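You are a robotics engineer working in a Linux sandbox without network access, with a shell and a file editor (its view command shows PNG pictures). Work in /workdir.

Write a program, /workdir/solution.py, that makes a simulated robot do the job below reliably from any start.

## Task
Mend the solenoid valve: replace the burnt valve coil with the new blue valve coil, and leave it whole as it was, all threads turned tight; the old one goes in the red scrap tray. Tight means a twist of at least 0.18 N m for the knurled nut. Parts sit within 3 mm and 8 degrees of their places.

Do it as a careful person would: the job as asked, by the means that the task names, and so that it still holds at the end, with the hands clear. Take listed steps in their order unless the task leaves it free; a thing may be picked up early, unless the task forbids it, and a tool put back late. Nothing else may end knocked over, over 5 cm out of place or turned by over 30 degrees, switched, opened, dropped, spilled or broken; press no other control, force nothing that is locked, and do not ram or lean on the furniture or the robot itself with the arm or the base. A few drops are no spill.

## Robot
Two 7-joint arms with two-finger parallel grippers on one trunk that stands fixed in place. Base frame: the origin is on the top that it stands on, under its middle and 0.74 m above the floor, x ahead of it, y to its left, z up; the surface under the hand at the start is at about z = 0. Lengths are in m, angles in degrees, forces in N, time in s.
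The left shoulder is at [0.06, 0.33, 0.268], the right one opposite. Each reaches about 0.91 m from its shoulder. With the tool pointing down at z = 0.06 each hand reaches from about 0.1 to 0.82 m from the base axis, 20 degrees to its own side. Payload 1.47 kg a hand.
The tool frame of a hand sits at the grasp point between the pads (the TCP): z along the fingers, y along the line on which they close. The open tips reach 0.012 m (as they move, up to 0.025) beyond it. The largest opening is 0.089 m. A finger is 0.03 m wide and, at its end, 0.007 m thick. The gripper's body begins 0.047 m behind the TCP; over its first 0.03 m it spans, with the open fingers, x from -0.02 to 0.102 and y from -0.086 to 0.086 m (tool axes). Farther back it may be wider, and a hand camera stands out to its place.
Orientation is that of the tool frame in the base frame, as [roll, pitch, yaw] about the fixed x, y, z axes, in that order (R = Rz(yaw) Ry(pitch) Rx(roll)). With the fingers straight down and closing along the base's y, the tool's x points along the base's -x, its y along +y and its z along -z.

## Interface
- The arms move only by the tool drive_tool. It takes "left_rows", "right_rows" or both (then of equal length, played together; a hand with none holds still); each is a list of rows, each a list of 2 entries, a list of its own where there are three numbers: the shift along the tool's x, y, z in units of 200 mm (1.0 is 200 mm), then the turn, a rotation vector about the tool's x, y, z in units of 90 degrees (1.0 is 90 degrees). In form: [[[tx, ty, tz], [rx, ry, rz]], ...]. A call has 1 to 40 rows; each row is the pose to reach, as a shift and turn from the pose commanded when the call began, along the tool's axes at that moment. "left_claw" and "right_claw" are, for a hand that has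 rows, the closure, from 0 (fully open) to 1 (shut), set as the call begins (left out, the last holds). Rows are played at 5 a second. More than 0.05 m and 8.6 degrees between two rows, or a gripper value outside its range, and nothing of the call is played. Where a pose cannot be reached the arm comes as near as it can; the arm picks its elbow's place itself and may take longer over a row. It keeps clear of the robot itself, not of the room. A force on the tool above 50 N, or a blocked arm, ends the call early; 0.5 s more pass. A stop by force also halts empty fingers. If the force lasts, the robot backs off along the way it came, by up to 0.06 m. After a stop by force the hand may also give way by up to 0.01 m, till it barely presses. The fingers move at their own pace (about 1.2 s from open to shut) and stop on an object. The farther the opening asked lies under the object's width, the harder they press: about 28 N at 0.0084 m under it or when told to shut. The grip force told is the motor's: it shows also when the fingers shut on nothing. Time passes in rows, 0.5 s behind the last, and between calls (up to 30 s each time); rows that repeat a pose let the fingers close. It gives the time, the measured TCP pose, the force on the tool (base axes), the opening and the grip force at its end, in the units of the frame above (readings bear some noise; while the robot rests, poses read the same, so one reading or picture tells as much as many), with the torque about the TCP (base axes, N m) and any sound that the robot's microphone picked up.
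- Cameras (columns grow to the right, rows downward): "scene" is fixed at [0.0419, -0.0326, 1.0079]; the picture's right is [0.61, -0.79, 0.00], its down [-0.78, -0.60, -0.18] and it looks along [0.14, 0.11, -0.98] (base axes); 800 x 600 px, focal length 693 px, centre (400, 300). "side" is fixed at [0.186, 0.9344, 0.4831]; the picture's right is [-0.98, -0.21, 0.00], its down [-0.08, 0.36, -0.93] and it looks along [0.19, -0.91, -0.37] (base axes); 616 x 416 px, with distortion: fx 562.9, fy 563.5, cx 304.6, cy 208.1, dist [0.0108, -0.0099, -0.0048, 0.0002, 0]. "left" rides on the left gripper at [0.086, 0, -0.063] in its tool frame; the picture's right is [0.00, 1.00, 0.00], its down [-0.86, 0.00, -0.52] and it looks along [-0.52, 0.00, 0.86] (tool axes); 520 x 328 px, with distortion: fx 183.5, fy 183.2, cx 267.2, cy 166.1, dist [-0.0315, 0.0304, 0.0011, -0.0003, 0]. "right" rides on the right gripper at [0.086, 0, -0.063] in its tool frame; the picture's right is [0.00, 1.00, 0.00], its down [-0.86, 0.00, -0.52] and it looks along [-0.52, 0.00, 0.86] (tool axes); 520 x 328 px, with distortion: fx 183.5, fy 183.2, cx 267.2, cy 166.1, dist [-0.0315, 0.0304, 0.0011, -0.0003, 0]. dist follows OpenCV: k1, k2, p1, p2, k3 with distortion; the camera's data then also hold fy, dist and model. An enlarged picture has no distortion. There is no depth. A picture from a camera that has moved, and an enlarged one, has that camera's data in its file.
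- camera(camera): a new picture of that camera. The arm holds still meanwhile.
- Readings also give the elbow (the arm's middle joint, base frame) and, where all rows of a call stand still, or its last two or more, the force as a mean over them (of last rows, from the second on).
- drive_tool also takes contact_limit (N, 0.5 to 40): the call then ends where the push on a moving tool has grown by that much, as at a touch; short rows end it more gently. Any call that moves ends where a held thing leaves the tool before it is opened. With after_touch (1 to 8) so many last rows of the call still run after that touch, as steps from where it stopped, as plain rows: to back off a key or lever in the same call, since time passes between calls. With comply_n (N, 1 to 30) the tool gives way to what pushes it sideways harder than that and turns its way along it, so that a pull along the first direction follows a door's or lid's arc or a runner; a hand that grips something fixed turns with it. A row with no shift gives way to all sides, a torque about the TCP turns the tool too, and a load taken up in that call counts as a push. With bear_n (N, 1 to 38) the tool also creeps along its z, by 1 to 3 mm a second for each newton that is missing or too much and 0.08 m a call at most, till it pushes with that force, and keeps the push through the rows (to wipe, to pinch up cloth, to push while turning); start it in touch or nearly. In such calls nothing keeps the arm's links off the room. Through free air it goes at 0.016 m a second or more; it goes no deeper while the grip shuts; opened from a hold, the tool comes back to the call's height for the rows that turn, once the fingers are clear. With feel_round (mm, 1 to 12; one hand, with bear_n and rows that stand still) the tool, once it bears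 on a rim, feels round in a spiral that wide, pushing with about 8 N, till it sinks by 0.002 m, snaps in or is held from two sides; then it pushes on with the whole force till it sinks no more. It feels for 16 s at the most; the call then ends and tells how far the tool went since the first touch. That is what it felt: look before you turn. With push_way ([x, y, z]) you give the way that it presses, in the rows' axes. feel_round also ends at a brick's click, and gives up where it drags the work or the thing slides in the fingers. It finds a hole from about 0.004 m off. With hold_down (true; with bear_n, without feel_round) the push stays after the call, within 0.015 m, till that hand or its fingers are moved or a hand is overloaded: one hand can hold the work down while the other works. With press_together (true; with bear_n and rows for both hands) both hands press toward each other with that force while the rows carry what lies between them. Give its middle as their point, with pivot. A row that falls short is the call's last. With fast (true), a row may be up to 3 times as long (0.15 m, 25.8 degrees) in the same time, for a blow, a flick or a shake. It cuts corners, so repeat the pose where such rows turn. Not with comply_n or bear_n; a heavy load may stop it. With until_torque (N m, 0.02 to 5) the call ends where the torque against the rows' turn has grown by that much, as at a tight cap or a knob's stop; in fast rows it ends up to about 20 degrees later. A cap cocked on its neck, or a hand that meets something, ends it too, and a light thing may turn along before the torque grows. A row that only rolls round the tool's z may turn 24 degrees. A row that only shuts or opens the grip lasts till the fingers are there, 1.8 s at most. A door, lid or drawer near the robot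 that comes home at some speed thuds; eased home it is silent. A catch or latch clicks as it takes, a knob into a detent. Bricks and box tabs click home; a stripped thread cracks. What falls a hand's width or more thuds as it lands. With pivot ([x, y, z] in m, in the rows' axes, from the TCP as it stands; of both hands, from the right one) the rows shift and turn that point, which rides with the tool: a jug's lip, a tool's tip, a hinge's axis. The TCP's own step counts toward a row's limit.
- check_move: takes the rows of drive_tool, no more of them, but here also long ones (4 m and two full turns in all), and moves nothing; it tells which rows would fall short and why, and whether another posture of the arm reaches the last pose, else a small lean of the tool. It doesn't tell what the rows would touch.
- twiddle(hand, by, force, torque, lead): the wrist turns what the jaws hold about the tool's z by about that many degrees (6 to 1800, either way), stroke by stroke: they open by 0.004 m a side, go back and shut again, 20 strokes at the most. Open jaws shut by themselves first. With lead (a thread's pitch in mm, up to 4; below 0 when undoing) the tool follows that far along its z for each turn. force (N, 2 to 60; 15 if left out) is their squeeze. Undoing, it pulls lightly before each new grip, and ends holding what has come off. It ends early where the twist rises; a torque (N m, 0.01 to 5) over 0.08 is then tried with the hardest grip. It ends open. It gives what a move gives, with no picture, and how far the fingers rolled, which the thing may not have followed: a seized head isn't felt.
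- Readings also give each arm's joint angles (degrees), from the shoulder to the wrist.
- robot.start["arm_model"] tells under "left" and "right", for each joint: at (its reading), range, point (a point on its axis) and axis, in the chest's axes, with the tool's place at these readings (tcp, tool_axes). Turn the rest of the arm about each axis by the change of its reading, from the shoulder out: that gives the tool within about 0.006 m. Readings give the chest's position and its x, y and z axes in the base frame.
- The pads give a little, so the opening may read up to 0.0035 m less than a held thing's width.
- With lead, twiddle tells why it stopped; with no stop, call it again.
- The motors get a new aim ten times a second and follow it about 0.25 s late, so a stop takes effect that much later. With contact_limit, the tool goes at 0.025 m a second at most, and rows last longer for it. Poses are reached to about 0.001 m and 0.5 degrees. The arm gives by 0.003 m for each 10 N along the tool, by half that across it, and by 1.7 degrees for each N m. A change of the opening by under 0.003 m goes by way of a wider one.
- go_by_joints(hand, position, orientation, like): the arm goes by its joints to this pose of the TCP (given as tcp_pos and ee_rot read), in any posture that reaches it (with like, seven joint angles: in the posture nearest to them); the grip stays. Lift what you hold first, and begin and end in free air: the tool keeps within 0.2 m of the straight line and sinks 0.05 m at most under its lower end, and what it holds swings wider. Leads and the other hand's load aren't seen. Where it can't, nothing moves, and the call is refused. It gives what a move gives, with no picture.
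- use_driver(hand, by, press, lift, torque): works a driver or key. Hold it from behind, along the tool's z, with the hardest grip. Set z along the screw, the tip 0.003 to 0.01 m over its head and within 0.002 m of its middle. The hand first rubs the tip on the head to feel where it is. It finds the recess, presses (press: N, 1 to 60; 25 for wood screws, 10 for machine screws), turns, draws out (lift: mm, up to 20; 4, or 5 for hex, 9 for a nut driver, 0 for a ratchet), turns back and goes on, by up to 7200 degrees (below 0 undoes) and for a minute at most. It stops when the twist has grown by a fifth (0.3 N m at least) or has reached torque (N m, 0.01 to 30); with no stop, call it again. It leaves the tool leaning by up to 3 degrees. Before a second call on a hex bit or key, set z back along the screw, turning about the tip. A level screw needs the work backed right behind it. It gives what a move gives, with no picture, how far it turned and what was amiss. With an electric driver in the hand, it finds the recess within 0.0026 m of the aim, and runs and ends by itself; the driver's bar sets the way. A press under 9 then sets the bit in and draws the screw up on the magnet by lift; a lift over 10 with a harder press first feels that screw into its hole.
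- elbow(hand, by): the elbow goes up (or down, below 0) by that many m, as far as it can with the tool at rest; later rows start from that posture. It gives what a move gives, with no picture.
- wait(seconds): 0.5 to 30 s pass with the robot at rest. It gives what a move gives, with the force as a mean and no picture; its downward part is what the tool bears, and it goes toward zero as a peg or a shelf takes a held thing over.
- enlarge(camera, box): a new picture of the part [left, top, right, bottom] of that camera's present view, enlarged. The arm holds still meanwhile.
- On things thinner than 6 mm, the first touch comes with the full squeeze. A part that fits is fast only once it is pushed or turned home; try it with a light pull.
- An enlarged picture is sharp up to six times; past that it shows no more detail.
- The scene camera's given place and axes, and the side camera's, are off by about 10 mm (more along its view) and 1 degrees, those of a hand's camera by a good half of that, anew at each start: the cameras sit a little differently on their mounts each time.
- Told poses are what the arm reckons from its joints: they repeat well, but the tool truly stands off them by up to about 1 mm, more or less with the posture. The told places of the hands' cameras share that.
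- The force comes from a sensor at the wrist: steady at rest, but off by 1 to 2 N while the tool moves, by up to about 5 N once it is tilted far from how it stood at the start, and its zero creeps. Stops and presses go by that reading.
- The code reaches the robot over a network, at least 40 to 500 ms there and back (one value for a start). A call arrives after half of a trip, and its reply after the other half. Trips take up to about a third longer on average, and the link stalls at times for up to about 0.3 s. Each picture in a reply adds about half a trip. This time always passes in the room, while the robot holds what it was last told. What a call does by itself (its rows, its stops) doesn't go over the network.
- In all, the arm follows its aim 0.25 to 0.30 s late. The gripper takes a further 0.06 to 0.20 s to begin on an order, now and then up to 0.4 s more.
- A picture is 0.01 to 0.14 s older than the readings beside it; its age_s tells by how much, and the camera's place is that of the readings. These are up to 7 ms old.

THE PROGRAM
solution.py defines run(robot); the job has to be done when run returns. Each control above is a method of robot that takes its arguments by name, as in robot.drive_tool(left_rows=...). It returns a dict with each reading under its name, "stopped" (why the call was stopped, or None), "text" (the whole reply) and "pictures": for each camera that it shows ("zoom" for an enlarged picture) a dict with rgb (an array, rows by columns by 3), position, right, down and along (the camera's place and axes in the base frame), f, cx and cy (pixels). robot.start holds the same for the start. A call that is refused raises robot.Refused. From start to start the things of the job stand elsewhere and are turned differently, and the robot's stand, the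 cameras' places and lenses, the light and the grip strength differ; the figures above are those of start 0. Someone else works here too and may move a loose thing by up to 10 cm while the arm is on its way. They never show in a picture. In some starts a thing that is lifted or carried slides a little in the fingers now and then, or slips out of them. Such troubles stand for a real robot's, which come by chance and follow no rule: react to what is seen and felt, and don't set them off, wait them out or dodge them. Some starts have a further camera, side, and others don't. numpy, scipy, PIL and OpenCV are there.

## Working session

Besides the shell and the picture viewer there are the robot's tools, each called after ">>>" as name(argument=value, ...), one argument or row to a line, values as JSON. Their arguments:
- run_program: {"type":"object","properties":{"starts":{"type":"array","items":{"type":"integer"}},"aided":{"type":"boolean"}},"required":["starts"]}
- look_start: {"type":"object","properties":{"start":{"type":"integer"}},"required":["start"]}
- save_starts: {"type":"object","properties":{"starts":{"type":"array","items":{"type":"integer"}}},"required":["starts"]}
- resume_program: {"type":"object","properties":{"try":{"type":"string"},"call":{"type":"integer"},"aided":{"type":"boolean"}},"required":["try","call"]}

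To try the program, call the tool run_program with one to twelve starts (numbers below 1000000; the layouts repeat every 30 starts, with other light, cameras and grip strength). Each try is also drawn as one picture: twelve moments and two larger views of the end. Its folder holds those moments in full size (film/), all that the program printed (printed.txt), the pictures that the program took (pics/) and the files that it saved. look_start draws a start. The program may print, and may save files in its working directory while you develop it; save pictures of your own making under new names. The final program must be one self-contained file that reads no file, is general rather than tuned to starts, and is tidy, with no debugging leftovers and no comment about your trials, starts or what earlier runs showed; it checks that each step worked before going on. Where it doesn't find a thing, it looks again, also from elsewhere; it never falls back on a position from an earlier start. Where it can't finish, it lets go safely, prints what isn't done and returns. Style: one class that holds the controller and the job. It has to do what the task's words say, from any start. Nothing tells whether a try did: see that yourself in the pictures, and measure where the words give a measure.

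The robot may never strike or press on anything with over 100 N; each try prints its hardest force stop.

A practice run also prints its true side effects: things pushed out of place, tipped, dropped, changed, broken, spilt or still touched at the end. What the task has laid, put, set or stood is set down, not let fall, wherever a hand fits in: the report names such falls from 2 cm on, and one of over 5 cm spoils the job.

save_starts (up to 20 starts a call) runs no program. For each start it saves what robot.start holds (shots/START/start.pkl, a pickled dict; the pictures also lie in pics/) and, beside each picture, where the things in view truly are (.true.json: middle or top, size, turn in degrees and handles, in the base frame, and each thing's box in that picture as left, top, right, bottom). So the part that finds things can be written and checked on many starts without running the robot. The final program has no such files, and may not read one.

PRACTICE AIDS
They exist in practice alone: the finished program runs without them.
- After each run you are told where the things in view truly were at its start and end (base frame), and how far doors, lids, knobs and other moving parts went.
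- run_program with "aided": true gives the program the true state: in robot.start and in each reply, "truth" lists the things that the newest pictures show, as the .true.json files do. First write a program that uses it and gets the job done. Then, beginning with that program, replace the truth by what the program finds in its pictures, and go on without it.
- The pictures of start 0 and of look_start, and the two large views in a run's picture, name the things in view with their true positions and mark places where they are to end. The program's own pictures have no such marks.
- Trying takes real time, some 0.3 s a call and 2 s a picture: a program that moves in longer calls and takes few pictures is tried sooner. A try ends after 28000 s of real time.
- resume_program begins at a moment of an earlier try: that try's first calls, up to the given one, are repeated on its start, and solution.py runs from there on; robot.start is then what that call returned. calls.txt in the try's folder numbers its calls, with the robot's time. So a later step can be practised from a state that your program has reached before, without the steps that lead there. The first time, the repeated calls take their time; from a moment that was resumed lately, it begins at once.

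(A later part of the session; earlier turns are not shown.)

>>> run_program(
  starts=[4002,4003,4004,4005,4006,4007,4008,4009,4010,4011,4016,4029],
)

```text
start 4002: the program ran to its end; ended at 656 s after 218 calls; force stops 0; side effects: none; picture: runs/043_start4002/film.png
truly, at the start (base frame, m): solenoid valve middle [0.191, 0.077, 0.049], turned -45.0 degrees; blue valve coil middle [0.217, 0.262, 0.029], turned 6.0 degrees; knurled nut middle [0.191, 0.077, 0.095], turned -45.0 degrees; burnt valve coil middle [0.189, 0.074, 0.069], turned -45.0 degrees; red scrap tray top [0.236, -0.108, 0.004], turned 79.0 degrees; valve leaflet middle [0.513, -0.067, 0.133], turned -84.0 degrees; spares board middle [0.255, 0.25, 0.005], turned -115.0 degrees; red scrap tray middle [0.236, -0.108, 0.015], turned -101.0 degrees
truly, at the end (base frame, m): solenoid valve middle [0.191, 0.078, 0.049], turned -46.0 degrees; blue valve coil middle [0.188, 0.076, 0.069], turned -46.0 degrees; knurled nut middle [0.191, 0.078, 0.095], turned -95.0 degrees; burnt valve coil middle [0.232, -0.11, 0.023], turned -60.0 degrees; red scrap tray top [0.236, -0.108, 0.004], turned 79.0 degrees; spares board middle [0.255, 0.25, 0.005], turned -115.0 degrees; valve leaflet middle [0.513, -0.067, 0.133], turned -84.0 degrees
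The valve is mended.

start 4003: the program ran to its end; ended at 771 s after 242 calls; force stops 0; side effects: none; picture: runs/043_start4003/film.png
truly, at the start (base frame, m): solenoid valve middle [0.368, 0.041, 0.049], turned -72.0 degrees; blue valve coil middle [0.205, 0.134, 0.019], turned 21.0 degrees; knurled nut middle [0.368, 0.041, 0.095], turned -72.0 degrees; burnt valve coil middle [0.364, 0.04, 0.069], turned -72.0 degrees; red scrap tray top [0.279, -0.2, 0.004], turned 64.0 degrees; valve leaflet middle [0.578, 0.11, 0.133], turned -90.0 degrees; spares board middle [0.316, 0.228, 0.005], turned -84.0 degrees; red scrap tray middle [0.279, -0.2, 0.015], turned -116.0 degrees
truly, at the end (base frame, m): solenoid valve middle [0.367, 0.042, 0.049], turned -71.0 degrees; blue valve coil middle [0.364, 0.04, 0.069], turned -72.0 degrees; knurled nut middle [0.367, 0.042, 0.095], turned 20.0 degrees; burnt valve coil middle [0.307, -0.217, 0.022], turned -135.0 degrees; red scrap tray top [0.272, -0.212, 0.004], turned 65.0 degrees; spares board middle [0.316, 0.228, 0.005], turned -84.0 degrees; red scrap tray middle [0.272, -0.212, 0.015], turned -115.0 degrees
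scrap_old_coil: the old coil isn't in the fingers
fit_nut: the nut isn't in the fingers
The valve is mended.

start 4004: the program ran to its end; ended at 688 s after 250 calls; force stops 0; side effects: none; picture: runs/043_start4004/film.png
truly, at the start (base frame, m): solenoid valve middle [0.317, 0.029, 0.049], turned -120.0 degrees; blue valve coil middle [0.309, 0.253, 0.024], turned -26.0 degrees; knurled nut middle [0.317, 0.029, 0.095], turned -120.0 degrees; burnt valve coil middle [0.313, 0.031, 0.069], turned -120.0 degrees; red scrap tray top [0.246, -0.215, 0.004], turned 106.0 degrees; valve leaflet middle [0.521, -0.056, 0.133], turned -91.0 degrees; red scrap tray middle [0.246, -0.215, 0.015], turned -74.0 degrees; spares board middle [0.227, 0.236, 0.005], turned -112.0 degrees
truly, at the end (base frame, m): solenoid valve middle [0.317, 0.03, 0.049], turned -120.0 degrees; blue valve coil middle [0.314, 0.031, 0.069], turned -120.0 degrees; knurled nut middle [0.317, 0.03, 0.095], turned 31.0 degrees; burnt valve coil middle [0.243, -0.214, 0.023], turned -117.0 degrees; red scrap tray top [0.246, -0.215, 0.004], turned 106.0 degrees; spares board middle [0.227, 0.236, 0.005], turned -112.0 degrees; red scrap tray middle [0.246, -0.215, 0.015], turned -74.0 degrees
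fit_nut: the nut isn't in the fingers
The valve is mended.

start 4005: the program ran to its end; ended at 622 s after 214 calls; force stops 0; side effects: none; picture: runs/043_start4005/film.png
truly, at the start (base frame, m): solenoid valve middle [0.269, 0.129, 0.049], turned -93.0 degrees; blue valve coil middle [0.226, 0.003, 0.019], turned 20.0 degrees; knurled nut middle [0.269, 0.129, 0.095], turned -93.0 degrees; burnt valve coil middle [0.265, 0.13, 0.069], turned -93.0 degrees; red scrap tray top [0.283, -0.131, 0.004], turned 83.0 degrees; red scrap tray middle [0.283, -0.131, 0.015], turned -97.0 degrees; valve leaflet middle [0.547, 0.18, 0.133], turned -90.0 degrees; spares board middle [0.222, 0.305, 0.005], turned -61.0 degrees
truly, at the end (base frame, m): solenoid valve middle [0.269, 0.131, 0.049], turned -93.0 degrees; blue valve coil middle [0.266, 0.131, 0.069], turned -93.0 degrees; knurled nut middle [0.269, 0.131, 0.095], turned -139.0 degrees; burnt valve coil middle [0.277, -0.132, 0.023], turned -87.0 degrees; red scrap tray top [0.283, -0.131, 0.004], turned 83.0 degrees; valve leaflet middle [0.547, 0.18, 0.133], turned -90.0 degrees; spares board middle [0.222, 0.305, 0.005], turned -61.0 degrees
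The valve is mended.

start 4006: the program ran to its end; ended at 691 s after 248 calls; force stops 0; side effects: none; picture: runs/043_start4006/film.png
truly, at the start (base frame, m): solenoid valve middle [0.264, 0.195, 0.049], turned -89.0 degrees; blue valve coil middle [0.234, 0.476, 0.019], turned 142.0 degrees; knurled nut middle [0.264, 0.195, 0.095], turned -89.0 degrees; burnt valve coil middle [0.26, 0.195, 0.069], turned -89.0 degrees; red scrap tray top [0.232, -0.045, 0.004], turned 97.0 degrees; valve leaflet middle [0.51, 0.32, 0.133], turned -84.0 degrees; red scrap tray middle [0.232, -0.045, 0.015], turned -83.0 degrees; spares board middle [0.257, 0.357, 0.005], turned -115.0 degrees
truly, at the end (base frame, m): solenoid valve middle [0.264, 0.196, 0.049], turned -90.0 degrees; blue valve coil middle [0.259, 0.196, 0.069], turned -90.0 degrees; knurled nut middle [0.264, 0.196, 0.095], turned 148.0 degrees; burnt valve coil middle [0.228, -0.047, 0.023], turned -90.0 degrees; red scrap tray top [0.232, -0.045, 0.004], turned 97.0 degrees; valve leaflet middle [0.51, 0.32, 0.133], turned -84.0 degrees; spares board middle [0.257, 0.357, 0.005], turned -115.0 degrees
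fit_nut: the nut isn't in the fingers
The valve is mended.

start 4007: the program ran to its end; ended at 744 s after 288 calls; force stops 0; side effects: none; picture: runs/043_start4007/film.png
truly, at the start (base frame, m): solenoid valve middle [0.273, 0.066, 0.049], turned -68.0 degrees; blue valve coil middle [0.207, 0.221, 0.019], turned -170.0 degrees; knurled nut middle [0.273, 0.066, 0.095], turned -68.0 degrees; burnt valve coil middle [0.27, 0.064, 0.069], turned -68.0 degrees; red scrap tray top [0.3, -0.167, 0.004], turned 103.0 degrees; spares board middle [0.328, 0.265, 0.005], turned -124.0 degrees; valve leaflet middle [0.599, 0.053, 0.133], turned -89.0 degrees; red scrap tray middle [0.3, -0.167, 0.015], turned -77.0 degrees
truly, at the end (base frame, m): solenoid valve middle [0.273, 0.066, 0.049], turned -68.0 degrees; blue valve coil middle [0.27, 0.065, 0.069], turned -69.0 degrees; knurled nut middle [0.273, 0.066, 0.095], turned -119.0 degrees; burnt valve coil middle [0.299, -0.166, 0.023], turned -90.0 degrees; red scrap tray top [0.3, -0.167, 0.004], turned 103.0 degrees; spares board middle [0.328, 0.265, 0.005], turned -124.0 degrees
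The valve is mended.

start 4008: the program ran to its end; ended at 702 s after 234 calls; force stops 0; side effects: none; picture: runs/043_start4008/film.png
truly, at the start (base frame, m): solenoid valve middle [0.229, 0.134, 0.049], turned -79.0 degrees; blue valve coil middle [0.11, 0.22, 0.019], turned -2.0 degrees; knurled nut middle [0.229, 0.134, 0.095], turned -79.0 degrees; burnt valve coil middle [0.225, 0.134, 0.069], turned -79.0 degrees; red scrap tray top [0.265, -0.112, 0.004], turned 104.0 degrees; valve leaflet middle [0.501, 0.114, 0.133], turned -89.0 degrees; red scrap tray middle [0.265, -0.112, 0.015], turned -76.0 degrees; spares board middle [0.212, 0.303, 0.005], turned -107.0 degrees
truly, at the end (base frame, m): solenoid valve middle [0.229, 0.135, 0.049], turned -80.0 degrees; blue valve coil middle [0.225, 0.134, 0.069], turned -80.0 degrees; knurled nut middle [0.229, 0.135, 0.095], turned -25.0 degrees; burnt valve coil middle [0.263, -0.114, 0.023], turned -90.0 degrees; red scrap tray top [0.265, -0.112, 0.004], turned 104.0 degrees; spares board middle [0.212, 0.303, 0.005], turned -107.0 degrees; red scrap tray middle [0.265, -0.112, 0.015], turned -76.0 degrees; valve leaflet middle [0.501, 0.114, 0.133], turned -89.0 degrees
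The valve is mended.

start 4009: the program ran to its end; ended at 716 s after 254 calls; force stops 0; side effects: none; picture: runs/043_start4009/film.png
truly, at the start (base frame, m): solenoid valve middle [0.283, 0.164, 0.049], turned -121.0 degrees; blue valve coil middle [0.371, 0.367, 0.019], turned -59.0 degrees; knurled nut middle [0.283, 0.164, 0.095], turned -121.0 degrees; burnt valve coil middle [0.279, 0.166, 0.069], turned -121.0 degrees; red scrap tray top [0.255, -0.024, 0.004], turned 85.0 degrees; valve leaflet middle [0.554, 0.086, 0.133], turned -83.0 degrees; spares board middle [0.322, 0.426, 0.005], turned -117.0 degrees; red scrap tray middle [0.255, -0.024, 0.015], turned -95.0 degrees
truly, at the end (base frame, m): solenoid valve middle [0.282, 0.165, 0.049], turned -121.0 degrees; blue valve coil middle [0.279, 0.167, 0.069], turned -121.0 degrees; knurled nut middle [0.282, 0.165, 0.095], turned 160.0 degrees; burnt valve coil middle [0.249, -0.017, 0.023], turned -120.0 degrees; red scrap tray top [0.255, -0.024, 0.004], turned 85.0 degrees; spares board middle [0.322, 0.426, 0.005], turned -117.0 degrees
fit_new_coil: the new coil isn't in the fingers
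The valve is mended.

start 4010: the program ran to its end; ended at 736 s after 218 calls; force stops 0; side effects: none; picture: runs/043_start4010/film.png
truly, at the start (base frame, m): solenoid valve middle [0.287, -0.017, 0.049], turned -93.0 degrees; blue valve coil middle [0.262, 0.225, 0.024], turned 154.0 degrees; knurled nut middle [0.287, -0.017, 0.095], turned -93.0 degrees; burnt valve coil middle [0.283, -0.017, 0.069], turned -93.0 degrees; red scrap tray top [0.338, -0.233, 0.004], turned 73.0 degrees; valve leaflet middle [0.56, -0.027, 0.133], turned -91.0 degrees; red scrap tray middle [0.338, -0.233, 0.015], turned -107.0 degrees; spares board middle [0.276, 0.158, 0.005], turned -90.0 degrees
truly, at the end (base frame, m): solenoid valve middle [0.286, -0.016, 0.049], turned -93.0 degrees; blue valve coil middle [0.282, -0.016, 0.069], turned -93.0 degrees; knurled nut middle [0.286, -0.016, 0.095], turned 32.0 degrees; burnt valve coil middle [0.334, -0.234, 0.023], turned -90.0 degrees; red scrap tray top [0.338, -0.233, 0.004], turned 73.0 degrees; red scrap tray middle [0.338, -0.233, 0.015], turned -107.0 degrees
The valve is mended.

start 4011: the program ran to its end; ended at 630 s after 213 calls; force stops 0; side effects: none; picture: runs/043_start4011/film.png
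truly, at the start (base frame, m): solenoid valve middle [0.358, 0.167, 0.049], turned -129.0 degrees; blue valve coil middle [0.396, 0.33, 0.023], turned 76.0 degrees; knurled nut middle [0.358, 0.167, 0.095], turned -129.0 degrees; burnt valve coil middle [0.355, 0.169, 0.069], turned -129.0 degrees; red scrap tray top [0.367, -0.046, 0.004], turned 105.0 degrees; spares board middle [0.32, 0.366, 0.005], turned -83.0 degrees; valve leaflet middle [0.58, 0.205, 0.133], turned -88.0 degrees; red scrap tray middle [0.367, -0.046, 0.015], turned -75.0 degrees
truly, at the end (base frame, m): solenoid valve middle [0.358, 0.168, 0.049], turned -129.0 degrees; blue valve coil middle [0.355, 0.17, 0.069], turned -129.0 degrees; knurled nut middle [0.358, 0.168, 0.095], turned 141.0 degrees; burnt valve coil middle [0.366, -0.042, 0.023], turned -120.0 degrees; red scrap tray top [0.367, -0.046, 0.004], turned 105.0 degrees; spares board middle [0.32, 0.366, 0.005], turned -83.0 degrees; valve leaflet middle [0.58, 0.205, 0.133], turned -88.0 degrees
The valve is mended.

start 4016: the program ran to its end; ended at 783 s after 236 calls; force stops 0; side effects: none; picture: runs/043_start4016/film.png
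truly, at the start (base frame, m): solenoid valve middle [0.174, -0.198, 0.049], turned -30.0 degrees; blue valve coil middle [0.306, 0.13, 0.024], turned 71.0 degrees; knurled nut middle [0.174, -0.198, 0.095], turned -30.0 degrees; burnt valve coil middle [0.173, -0.202, 0.069], turned -30.0 degrees; red scrap tray top [0.358, -0.4, 0.004], turned 86.0 degrees; valve leaflet middle [0.595, -0.216, 0.133], turned -91.0 degrees; spares board middle [0.334, 0.059, 0.005], turned -94.0 degrees; red scrap tray middle [0.358, -0.4, 0.015], turned -94.0 degrees
truly, at the end (base frame, m): solenoid valve middle [0.174, -0.199, 0.049], turned -30.0 degrees; blue valve coil middle [0.173, -0.202, 0.069], turned -30.0 degrees; knurled nut middle [0.174, -0.199, 0.095], turned -40.0 degrees; burnt valve coil middle [0.355, -0.406, 0.023], turned -30.0 degrees; red scrap tray top [0.358, -0.4, 0.004], turned 86.0 degrees; red scrap tray middle [0.358, -0.4, 0.015], turned -94.0 degrees; valve leaflet middle [0.595, -0.216, 0.133], turned -91.0 degrees
fit_nut: the nut isn't in the fingers
The valve is mended.

start 4029: the program ran to its end; ended at 643 s after 220 calls; force stops 0; side effects: none; picture: runs/043_start4029/film.png
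truly, at the start (base frame, m): solenoid valve middle [0.244, 0.196, 0.049], turned -107.0 degrees; blue valve coil middle [0.209, 0.403, 0.029], turned -175.0 degrees; knurled nut middle [0.244, 0.196, 0.095], turned -107.0 degrees; burnt valve coil middle [0.24, 0.197, 0.069], turned -107.0 degrees; red scrap tray top [0.225, -0.054, 0.004], turned 107.0 degrees; valve leaflet middle [0.508, 0.246, 0.133], turned -92.0 degrees; red scrap tray middle [0.225, -0.054, 0.015], turned -73.0 degrees; spares board middle [0.267, 0.387, 0.005], turned -66.0 degrees
truly, at the end (base frame, m): solenoid valve middle [0.244, 0.199, 0.049], turned -107.0 degrees; blue valve coil middle [0.241, 0.2, 0.069], turned -107.0 degrees; knurled nut middle [0.244, 0.199, 0.095], turned 132.0 degrees; burnt valve coil middle [0.217, -0.048, 0.023], turned -120.0 degrees; red scrap tray top [0.225, -0.054, 0.004], turned 107.0 degrees; valve leaflet middle [0.508, 0.246, 0.133], turned -92.0 degrees; spares board middle [0.267, 0.387, 0.005], turned -66.0 degrees
The valve is mended.
```

View /workdir/runs/043_start4003/film.png

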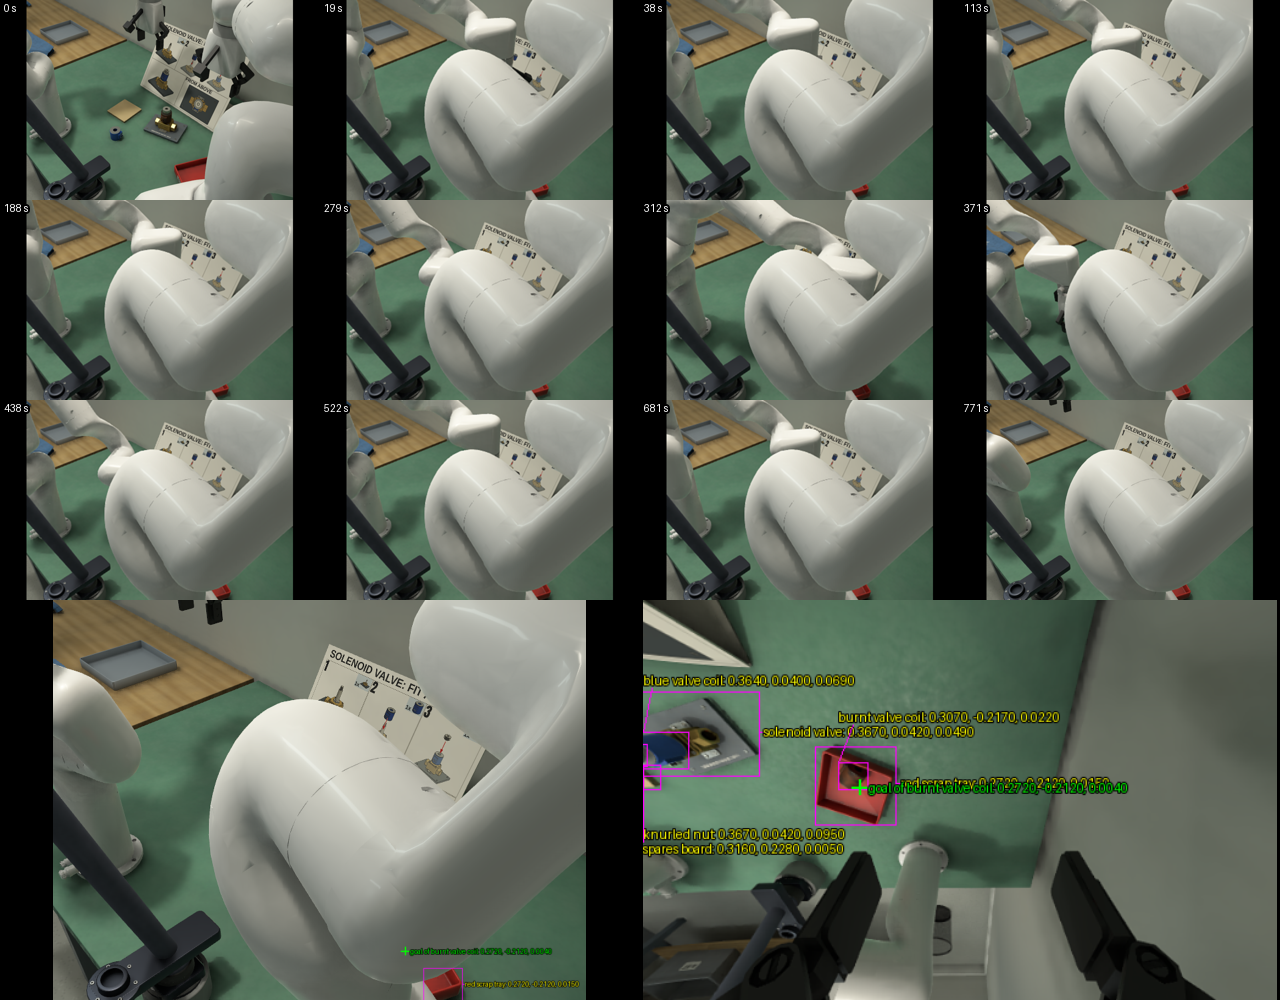

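```bash
cd /workdir && cp solution.py solution_ok5.py && cp -r src src_bak7 && cmp solution.py runs/043_start4003/solution.py; grep -n "print(\|open(\|import \|truth" solution.py; grep -n -i "start [0-9]\|trial\|earlier run\|debug\|TODO" solution.py; head -20 solution.py; python3 -m pyflakes solution.py
```

```text
7:import itertools
8:from types import SimpleNamespace
10:import cv2
11:import numpy as np
12:from scipy import ndimage
13:from scipy.spatial.transform import Rotation
1697:                print(f"{step.__name__}: {trouble}")
1703:                print(f"{step.__name__}: {trouble}")
1717:            print("The valve is mended.")
1722:        print("Not done: " + ", ".join(words for _, words in steps) + ".")
"""Mend the solenoid valve: change its burnt coil for the blue one and tighten the nut.

Things are found by fitting small solid models to the pictures. The same models keep the
arms clear of them. Poses are 4 x 4 matrices in the base frame, lengths are in metres and
angles in degrees, unless a name or docstring says otherwise.
"""
import itertools
from types import SimpleNamespace

import cv2
import numpy as np
from scipy import ndimage
from scipy.spatial.transform import Rotation

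MM = 0.001
UP = np.array([0.0, 0.0, 1.0])


# ---------------------------------------------------------------- geometry
python3.13: No module named pyflakes
```

>>> run_program(
  starts=[5011,5012,5013,5016,5017,5032,5033,5034,5035,5037,5038,5039],
)

```text
start 5011: the program ran to its end; ended at 672 s after 233 calls; force stops 0; side effects: none; picture: runs/044_start5011/film.png
truly, at the start (base frame, m): solenoid valve middle [0.153, 0.032, 0.049], turned -82.0 degrees; blue valve coil middle [0.227, 0.295, 0.019], turned -84.0 degrees; knurled nut middle [0.153, 0.032, 0.095], turned -82.0 degrees; burnt valve coil middle [0.149, 0.031, 0.069], turned -82.0 degrees; red scrap tray top [0.159, -0.143, 0.004], turned 83.0 degrees; valve leaflet middle [0.458, 0.087, 0.133], turned -87.0 degrees; spares board middle [0.174, 0.232, 0.005], turned -102.0 degrees
truly, at the end (base frame, m): solenoid valve middle [0.152, 0.033, 0.049], turned -82.0 degrees; blue valve coil middle [0.149, 0.033, 0.069], turned -82.0 degrees; knurled nut middle [0.152, 0.033, 0.095], turned -120.0 degrees; burnt valve coil middle [0.156, -0.137, 0.023], turned -150.0 degrees; red scrap tray top [0.159, -0.143, 0.004], turned 83.0 degrees
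The valve is mended.

start 5012: the program ran to its end; ended at 629 s after 214 calls; force stops 0; side effects: none; picture: runs/044_start5012/film.png
truly, at the start (base frame, m): solenoid valve middle [0.191, 0.162, 0.049], turned -101.0 degrees; blue valve coil middle [0.221, 0.331, 0.024], turned 13.0 degrees; knurled nut middle [0.191, 0.162, 0.095], turned -101.0 degrees; burnt valve coil middle [0.188, 0.163, 0.069], turned -101.0 degrees; red scrap tray top [0.175, -0.06, 0.004], turned 76.0 degrees; valve leaflet middle [0.463, 0.313, 0.133], turned -84.0 degrees; spares board middle [0.195, 0.392, 0.005], turned -80.0 degrees; red scrap tray middle [0.175, -0.06, 0.015], turned -104.0 degrees
truly, at the end (base frame, m): solenoid valve middle [0.191, 0.164, 0.049], turned -102.0 degrees; blue valve coil middle [0.187, 0.165, 0.069], turned -102.0 degrees; knurled nut middle [0.191, 0.164, 0.095], turned -95.0 degrees; burnt valve coil middle [0.171, -0.058, 0.023], turned -120.0 degrees; red scrap tray top [0.175, -0.06, 0.004], turned 76.0 degrees; valve leaflet middle [0.463, 0.313, 0.133], turned -84.0 degrees; spares board middle [0.196, 0.392, 0.005], turned -80.0 degrees
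The valve is mended.

start 5013: the program ran to its end; ended at 728 s after 275 calls; force stops 0; side effects: none; picture: runs/044_start5013/film.png
truly, at the start (base frame, m): solenoid valve middle [0.389, 0.174, 0.049], turned -82.0 degrees; blue valve coil middle [0.385, 0.45, 0.019], turned 75.0 degrees; knurled nut middle [0.389, 0.174, 0.095], turned -82.0 degrees; burnt valve coil middle [0.385, 0.173, 0.069], turned -82.0 degrees; red scrap tray top [0.344, -0.053, 0.004], turned 111.0 degrees; spares board middle [0.302, 0.423, 0.005], turned -99.0 degrees; red scrap tray middle [0.344, -0.053, 0.015], turned -69.0 degrees; valve leaflet middle [0.589, 0.204, 0.133], turned -86.0 degrees
truly, at the end (base frame, m): solenoid valve middle [0.389, 0.174, 0.049], turned -82.0 degrees; blue valve coil middle [0.385, 0.173, 0.069], turned -82.0 degrees; knurled nut middle [0.389, 0.174, 0.095], turned -122.0 degrees; burnt valve coil middle [0.34, -0.052, 0.023], turned -90.0 degrees; red scrap tray top [0.344, -0.053, 0.004], turned 111.0 degrees; spares board middle [0.302, 0.423, 0.005], turned -99.0 degrees; valve leaflet middle [0.589, 0.204, 0.133], turned -86.0 degrees
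take_nut_off: the nut isn't in the fingers
fit_new_coil: the new coil isn't in the fingers
fit_new_coil: the new coil has moved
The valve is mended.

start 5016: the program ran to its end; ended at 599 s after 215 calls; force stops 0; side effects: none; picture: runs/044_start5016/film.png
truly, at the start (base frame, m): solenoid valve middle [0.34, 0.192, 0.049], turned -112.0 degrees; blue valve coil middle [0.185, 0.157, 0.019], turned 48.0 degrees; knurled nut middle [0.34, 0.192, 0.095], turned -112.0 degrees; burnt valve coil middle [0.337, 0.193, 0.069], turned -112.0 degrees; red scrap tray top [0.256, -0.05, 0.004], turned 58.0 degrees; valve leaflet middle [0.562, 0.093, 0.133], turned -89.0 degrees; spares board middle [0.262, 0.409, 0.005], turned -107.0 degrees; red scrap tray middle [0.256, -0.05, 0.015], turned -122.0 degrees
truly, at the end (base frame, m): solenoid valve middle [0.339, 0.193, 0.049], turned -113.0 degrees; blue valve coil middle [0.336, 0.194, 0.069], turned -113.0 degrees; knurled nut middle [0.339, 0.193, 0.095], turned 38.0 degrees; burnt valve coil middle [0.252, -0.048, 0.023], turned -120.0 degrees; red scrap tray top [0.256, -0.05, 0.004], turned 58.0 degrees; spares board middle [0.262, 0.409, 0.005], turned -107.0 degrees
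The valve is mended.

start 5017: the program ran to its end; ended at 675 s after 222 calls; force stops 0; side effects: none; picture: runs/044_start5017/film.png
truly, at the start (base frame, m): solenoid valve middle [0.24, 0.194, 0.049], turned -117.0 degrees; blue valve coil middle [0.359, 0.441, 0.024], turned 152.0 degrees; knurled nut middle [0.24, 0.194, 0.095], turned -117.0 degrees; burnt valve coil middle [0.236, 0.196, 0.069], turned -117.0 degrees; red scrap tray top [0.259, -0.017, 0.004], turned 121.0 degrees; spares board middle [0.307, 0.379, 0.005], turned -88.0 degrees; valve leaflet middle [0.558, 0.312, 0.133], turned -76.0 degrees; red scrap tray middle [0.259, -0.017, 0.015], turned -59.0 degrees
truly, at the end (base frame, m): solenoid valve middle [0.24, 0.195, 0.049], turned -118.0 degrees; blue valve coil middle [0.237, 0.197, 0.069], turned -117.0 degrees; knurled nut middle [0.24, 0.195, 0.095], turned 98.0 degrees; burnt valve coil middle [0.25, -0.017, 0.023], turned -120.0 degrees; red scrap tray top [0.259, -0.017, 0.004], turned 121.0 degrees; valve leaflet middle [0.558, 0.312, 0.133], turned -76.0 degrees; spares board middle [0.307, 0.379, 0.005], turned -88.0 degrees
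The valve is mended.

start 5032: the program ran to its end; ended at 688 s after 221 calls; force stops 0; side effects: none; picture: runs/044_start5032/film.png
truly, at the start (base frame, m): solenoid valve middle [0.184, 0.165, 0.049], turned -53.0 degrees; blue valve coil middle [0.338, 0.351, 0.025], turned -41.0 degrees; knurled nut middle [0.184, 0.165, 0.095], turned -53.0 degrees; burnt valve coil middle [0.181, 0.162, 0.069], turned -53.0 degrees; red scrap tray top [0.276, -0.113, 0.004], turned 61.0 degrees; valve leaflet middle [0.59, 0.174, 0.133], turned -99.0 degrees; spares board middle [0.275, 0.363, 0.005], turned -93.0 degrees; red scrap tray middle [0.276, -0.113, 0.015], turned -119.0 degrees
truly, at the end (base frame, m): solenoid valve middle [0.184, 0.166, 0.049], turned -53.0 degrees; blue valve coil middle [0.181, 0.163, 0.069], turned -53.0 degrees; knurled nut middle [0.184, 0.166, 0.095], turned 149.0 degrees; burnt valve coil middle [0.274, -0.112, 0.023], turned -105.0 degrees; red scrap tray top [0.276, -0.113, 0.004], turned 61.0 degrees; spares board middle [0.274, 0.363, 0.005], turned -93.0 degrees; valve leaflet middle [0.59, 0.174, 0.133], turned -99.0 degrees; red scrap tray middle [0.276, -0.113, 0.015], turned -119.0 degrees
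The valve is mended.

start 5033: the program ran to its end; ended at 743 s after 250 calls; force stops 0; side effects: none; picture: runs/044_start5033/film.png
truly, at the start (base frame, m): solenoid valve middle [0.348, 0.144, 0.049], turned -100.0 degrees; blue valve coil middle [0.239, 0.043, 0.019], turned 178.0 degrees; knurled nut middle [0.348, 0.144, 0.095], turned -100.0 degrees; burnt valve coil middle [0.344, 0.145, 0.069], turned -100.0 degrees; red scrap tray top [0.279, -0.09, 0.004], turned 86.0 degrees; valve leaflet middle [0.549, 0.167, 0.133], turned -93.0 degrees; red scrap tray middle [0.279, -0.09, 0.015], turned -94.0 degrees; spares board middle [0.201, 0.317, 0.005], turned -55.0 degrees
truly, at the end (base frame, m): solenoid valve middle [0.347, 0.145, 0.049], turned -100.0 degrees; blue valve coil middle [0.344, 0.146, 0.069], turned -101.0 degrees; knurled nut middle [0.347, 0.145, 0.095], turned 65.0 degrees; burnt valve coil middle [0.274, -0.088, 0.023], turned -119.0 degrees; red scrap tray top [0.279, -0.09, 0.004], turned 86.0 degrees; valve leaflet middle [0.549, 0.167, 0.133], turned -93.0 degrees; spares board middle [0.201, 0.317, 0.005], turned -55.0 degrees
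fit_nut: the nut isn't in the fingers
The valve is mended.

start 5034: the program ran to its end; ended at 602 s after 218 calls; force stops 0; side effects: none; picture: runs/044_start5034/film.png
truly, at the start (base frame, m): solenoid valve middle [0.294, 0.053, 0.049], turned -126.0 degrees; blue valve coil middle [0.272, 0.197, 0.019], turned 177.0 degrees; knurled nut middle [0.294, 0.053, 0.095], turned -126.0 degrees; burnt valve coil middle [0.291, 0.056, 0.069], turned -126.0 degrees; red scrap tray top [0.253, -0.153, 0.004], turned 112.0 degrees; valve leaflet middle [0.499, 0.056, 0.133], turned -93.0 degrees; red scrap tray middle [0.253, -0.153, 0.015], turned -68.0 degrees; spares board middle [0.232, 0.318, 0.005], turned -112.0 degrees
truly, at the end (base frame, m): solenoid valve middle [0.294, 0.054, 0.049], turned -126.0 degrees; blue valve coil middle [0.291, 0.056, 0.069], turned -126.0 degrees; knurled nut middle [0.294, 0.054, 0.095], turned 7.0 degrees; burnt valve coil middle [0.249, -0.154, 0.023], turned -120.0 degrees; red scrap tray top [0.253, -0.153, 0.004], turned 112.0 degrees; spares board middle [0.232, 0.318, 0.005], turned -112.0 degrees
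The valve is mended.

start 5035: the program ran to its end; ended at 709 s after 268 calls; force stops 0; side effects: none; picture: runs/044_start5035/film.png
truly, at the start (base frame, m): solenoid valve middle [0.351, 0.094, 0.049], turned -96.0 degrees; blue valve coil middle [0.23, 0.14, 0.019], turned 142.0 degrees; knurled nut middle [0.351, 0.094, 0.095], turned -96.0 degrees; burnt valve coil middle [0.348, 0.094, 0.069], turned -96.0 degrees; red scrap tray top [0.225, -0.082, 0.004], turned 86.0 degrees; red scrap tray middle [0.225, -0.082, 0.015], turned -94.0 degrees; valve leaflet middle [0.568, 0.105, 0.133], turned -89.0 degrees; spares board middle [0.242, 0.313, 0.005], turned -100.0 degrees
truly, at the end (base frame, m): solenoid valve middle [0.351, 0.094, 0.049], turned -96.0 degrees; blue valve coil middle [0.348, 0.095, 0.069], turned -96.0 degrees; knurled nut middle [0.351, 0.094, 0.095], turned 46.0 degrees; burnt valve coil middle [0.22, -0.076, 0.023], turned -90.0 degrees; red scrap tray top [0.225, -0.082, 0.004], turned 86.0 degrees; spares board middle [0.242, 0.313, 0.005], turned -100.0 degrees
fit_new_coil: the new coil isn't in the fingers
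fit_new_coil: the new coil isn't in the fingers
The valve is mended.

start 5037: the program ran to its end; ended at 632 s after 217 calls; force stops 0; side effects: none; picture: runs/044_start5037/film.png
truly, at the start (base frame, m): solenoid valve middle [0.32, 0.072, 0.049], turned -91.0 degrees; blue valve coil middle [0.196, 0.119, 0.019], turned -170.0 degrees; knurled nut middle [0.32, 0.072, 0.095], turned -91.0 degrees; burnt valve coil middle [0.316, 0.072, 0.069], turned -91.0 degrees; red scrap tray top [0.278, -0.124, 0.004], turned 73.0 degrees; valve leaflet middle [0.53, 0.033, 0.133], turned -89.0 degrees; red scrap tray middle [0.278, -0.124, 0.015], turned -107.0 degrees; spares board middle [0.26, 0.271, 0.005], turned -108.0 degrees
truly, at the end (base frame, m): solenoid valve middle [0.32, 0.073, 0.049], turned -91.0 degrees; blue valve coil middle [0.316, 0.073, 0.069], turned -90.0 degrees; knurled nut middle [0.32, 0.073, 0.095], turned 32.0 degrees; burnt valve coil middle [0.273, -0.128, 0.023], turned -89.0 degrees; red scrap tray top [0.278, -0.124, 0.004], turned 73.0 degrees; spares board middle [0.26, 0.271, 0.005], turned -108.0 degrees; red scrap tray middle [0.278, -0.124, 0.015], turned -107.0 degrees
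The valve is mended.

start 5038: the program ran to its end; ended at 743 s after 277 calls; force stops 0; side effects: none; picture: runs/044_start5038/film.png
truly, at the start (base frame, m): solenoid valve middle [0.236, 0.061, 0.049], turned -84.0 degrees; blue valve coil middle [0.297, 0.239, 0.024], turned -64.0 degrees; knurled nut middle [0.236, 0.061, 0.095], turned -84.0 degrees; burnt valve coil middle [0.232, 0.061, 0.069], turned -84.0 degrees; red scrap tray top [0.373, -0.182, 0.004], turned 112.0 degrees; red scrap tray middle [0.373, -0.182, 0.015], turned -68.0 degrees; spares board middle [0.363, 0.28, 0.005], turned -56.0 degrees; valve leaflet middle [0.582, 0.155, 0.133], turned -86.0 degrees
truly, at the end (base frame, m): solenoid valve middle [0.235, 0.062, 0.049], turned -87.0 degrees; blue valve coil middle [0.231, 0.062, 0.069], turned -87.0 degrees; knurled nut middle [0.235, 0.062, 0.095], turned -119.0 degrees; burnt valve coil middle [0.37, -0.183, 0.023], turned -86.0 degrees; red scrap tray top [0.373, -0.182, 0.004], turned 112.0 degrees; spares board middle [0.363, 0.28, 0.005], turned -56.0 degrees; red scrap tray middle [0.373, -0.182, 0.015], turned -68.0 degrees; valve leaflet middle [0.582, 0.155, 0.133], turned -86.0 degrees
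take_nut_off: the nut isn't in the fingers
The valve is mended.

start 5039: the program ran to its end; ended at 632 s after 222 calls; force stops 0; side effects: none; picture: runs/044_start5039/film.png
truly, at the start (base frame, m): solenoid valve middle [0.263, 0.145, 0.049], turned -52.0 degrees; blue valve coil middle [0.298, 0.267, 0.026], turned 99.0 degrees; knurled nut middle [0.263, 0.145, 0.095], turned -52.0 degrees; burnt valve coil middle [0.26, 0.143, 0.069], turned -52.0 degrees; valve leaflet middle [0.55, 0.2, 0.133], turned -99.0 degrees; red scrap tray middle [0.34, -0.117, 0.015], turned -91.0 degrees; spares board middle [0.323, 0.335, 0.005], turned -70.0 degrees
truly, at the end (base frame, m): solenoid valve middle [0.262, 0.145, 0.049], turned -52.0 degrees; blue valve coil middle [0.26, 0.143, 0.069], turned -52.0 degrees; knurled nut middle [0.262, 0.145, 0.095], turned -97.0 degrees; burnt valve coil middle [0.337, -0.119, 0.023], turned -64.0 degrees; red scrap tray top [0.34, -0.117, 0.004], turned 89.0 degrees; spares board middle [0.323, 0.335, 0.005], turned -70.0 degrees; valve leaflet middle [0.55, 0.2, 0.133], turned -99.0 degrees; red scrap tray middle [0.34, -0.117, 0.015], turned -91.0 degrees
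The valve is mended.
```

```bash
cd /workdir && cmp solution.py runs/044_start5039/solution.py && echo same; grep -c "isn't in the fingers" runs/04[34]_*/printed.txt | grep -v ":0"; grep -l "blocked\|Not done" runs/04[34]_*/printed.txt
```

```text
same
runs/043_start4003/printed.txt:2
runs/043_start4004/printed.txt:1
runs/043_start4006/printed.txt:1
runs/043_start4009/printed.txt:1
runs/043_start4016/printed.txt:1
runs/044_start5013/printed.txt:2
runs/044_start5033/printed.txt:1
runs/044_start5035/printed.txt:2
runs/044_start5038/printed.txt:1
```

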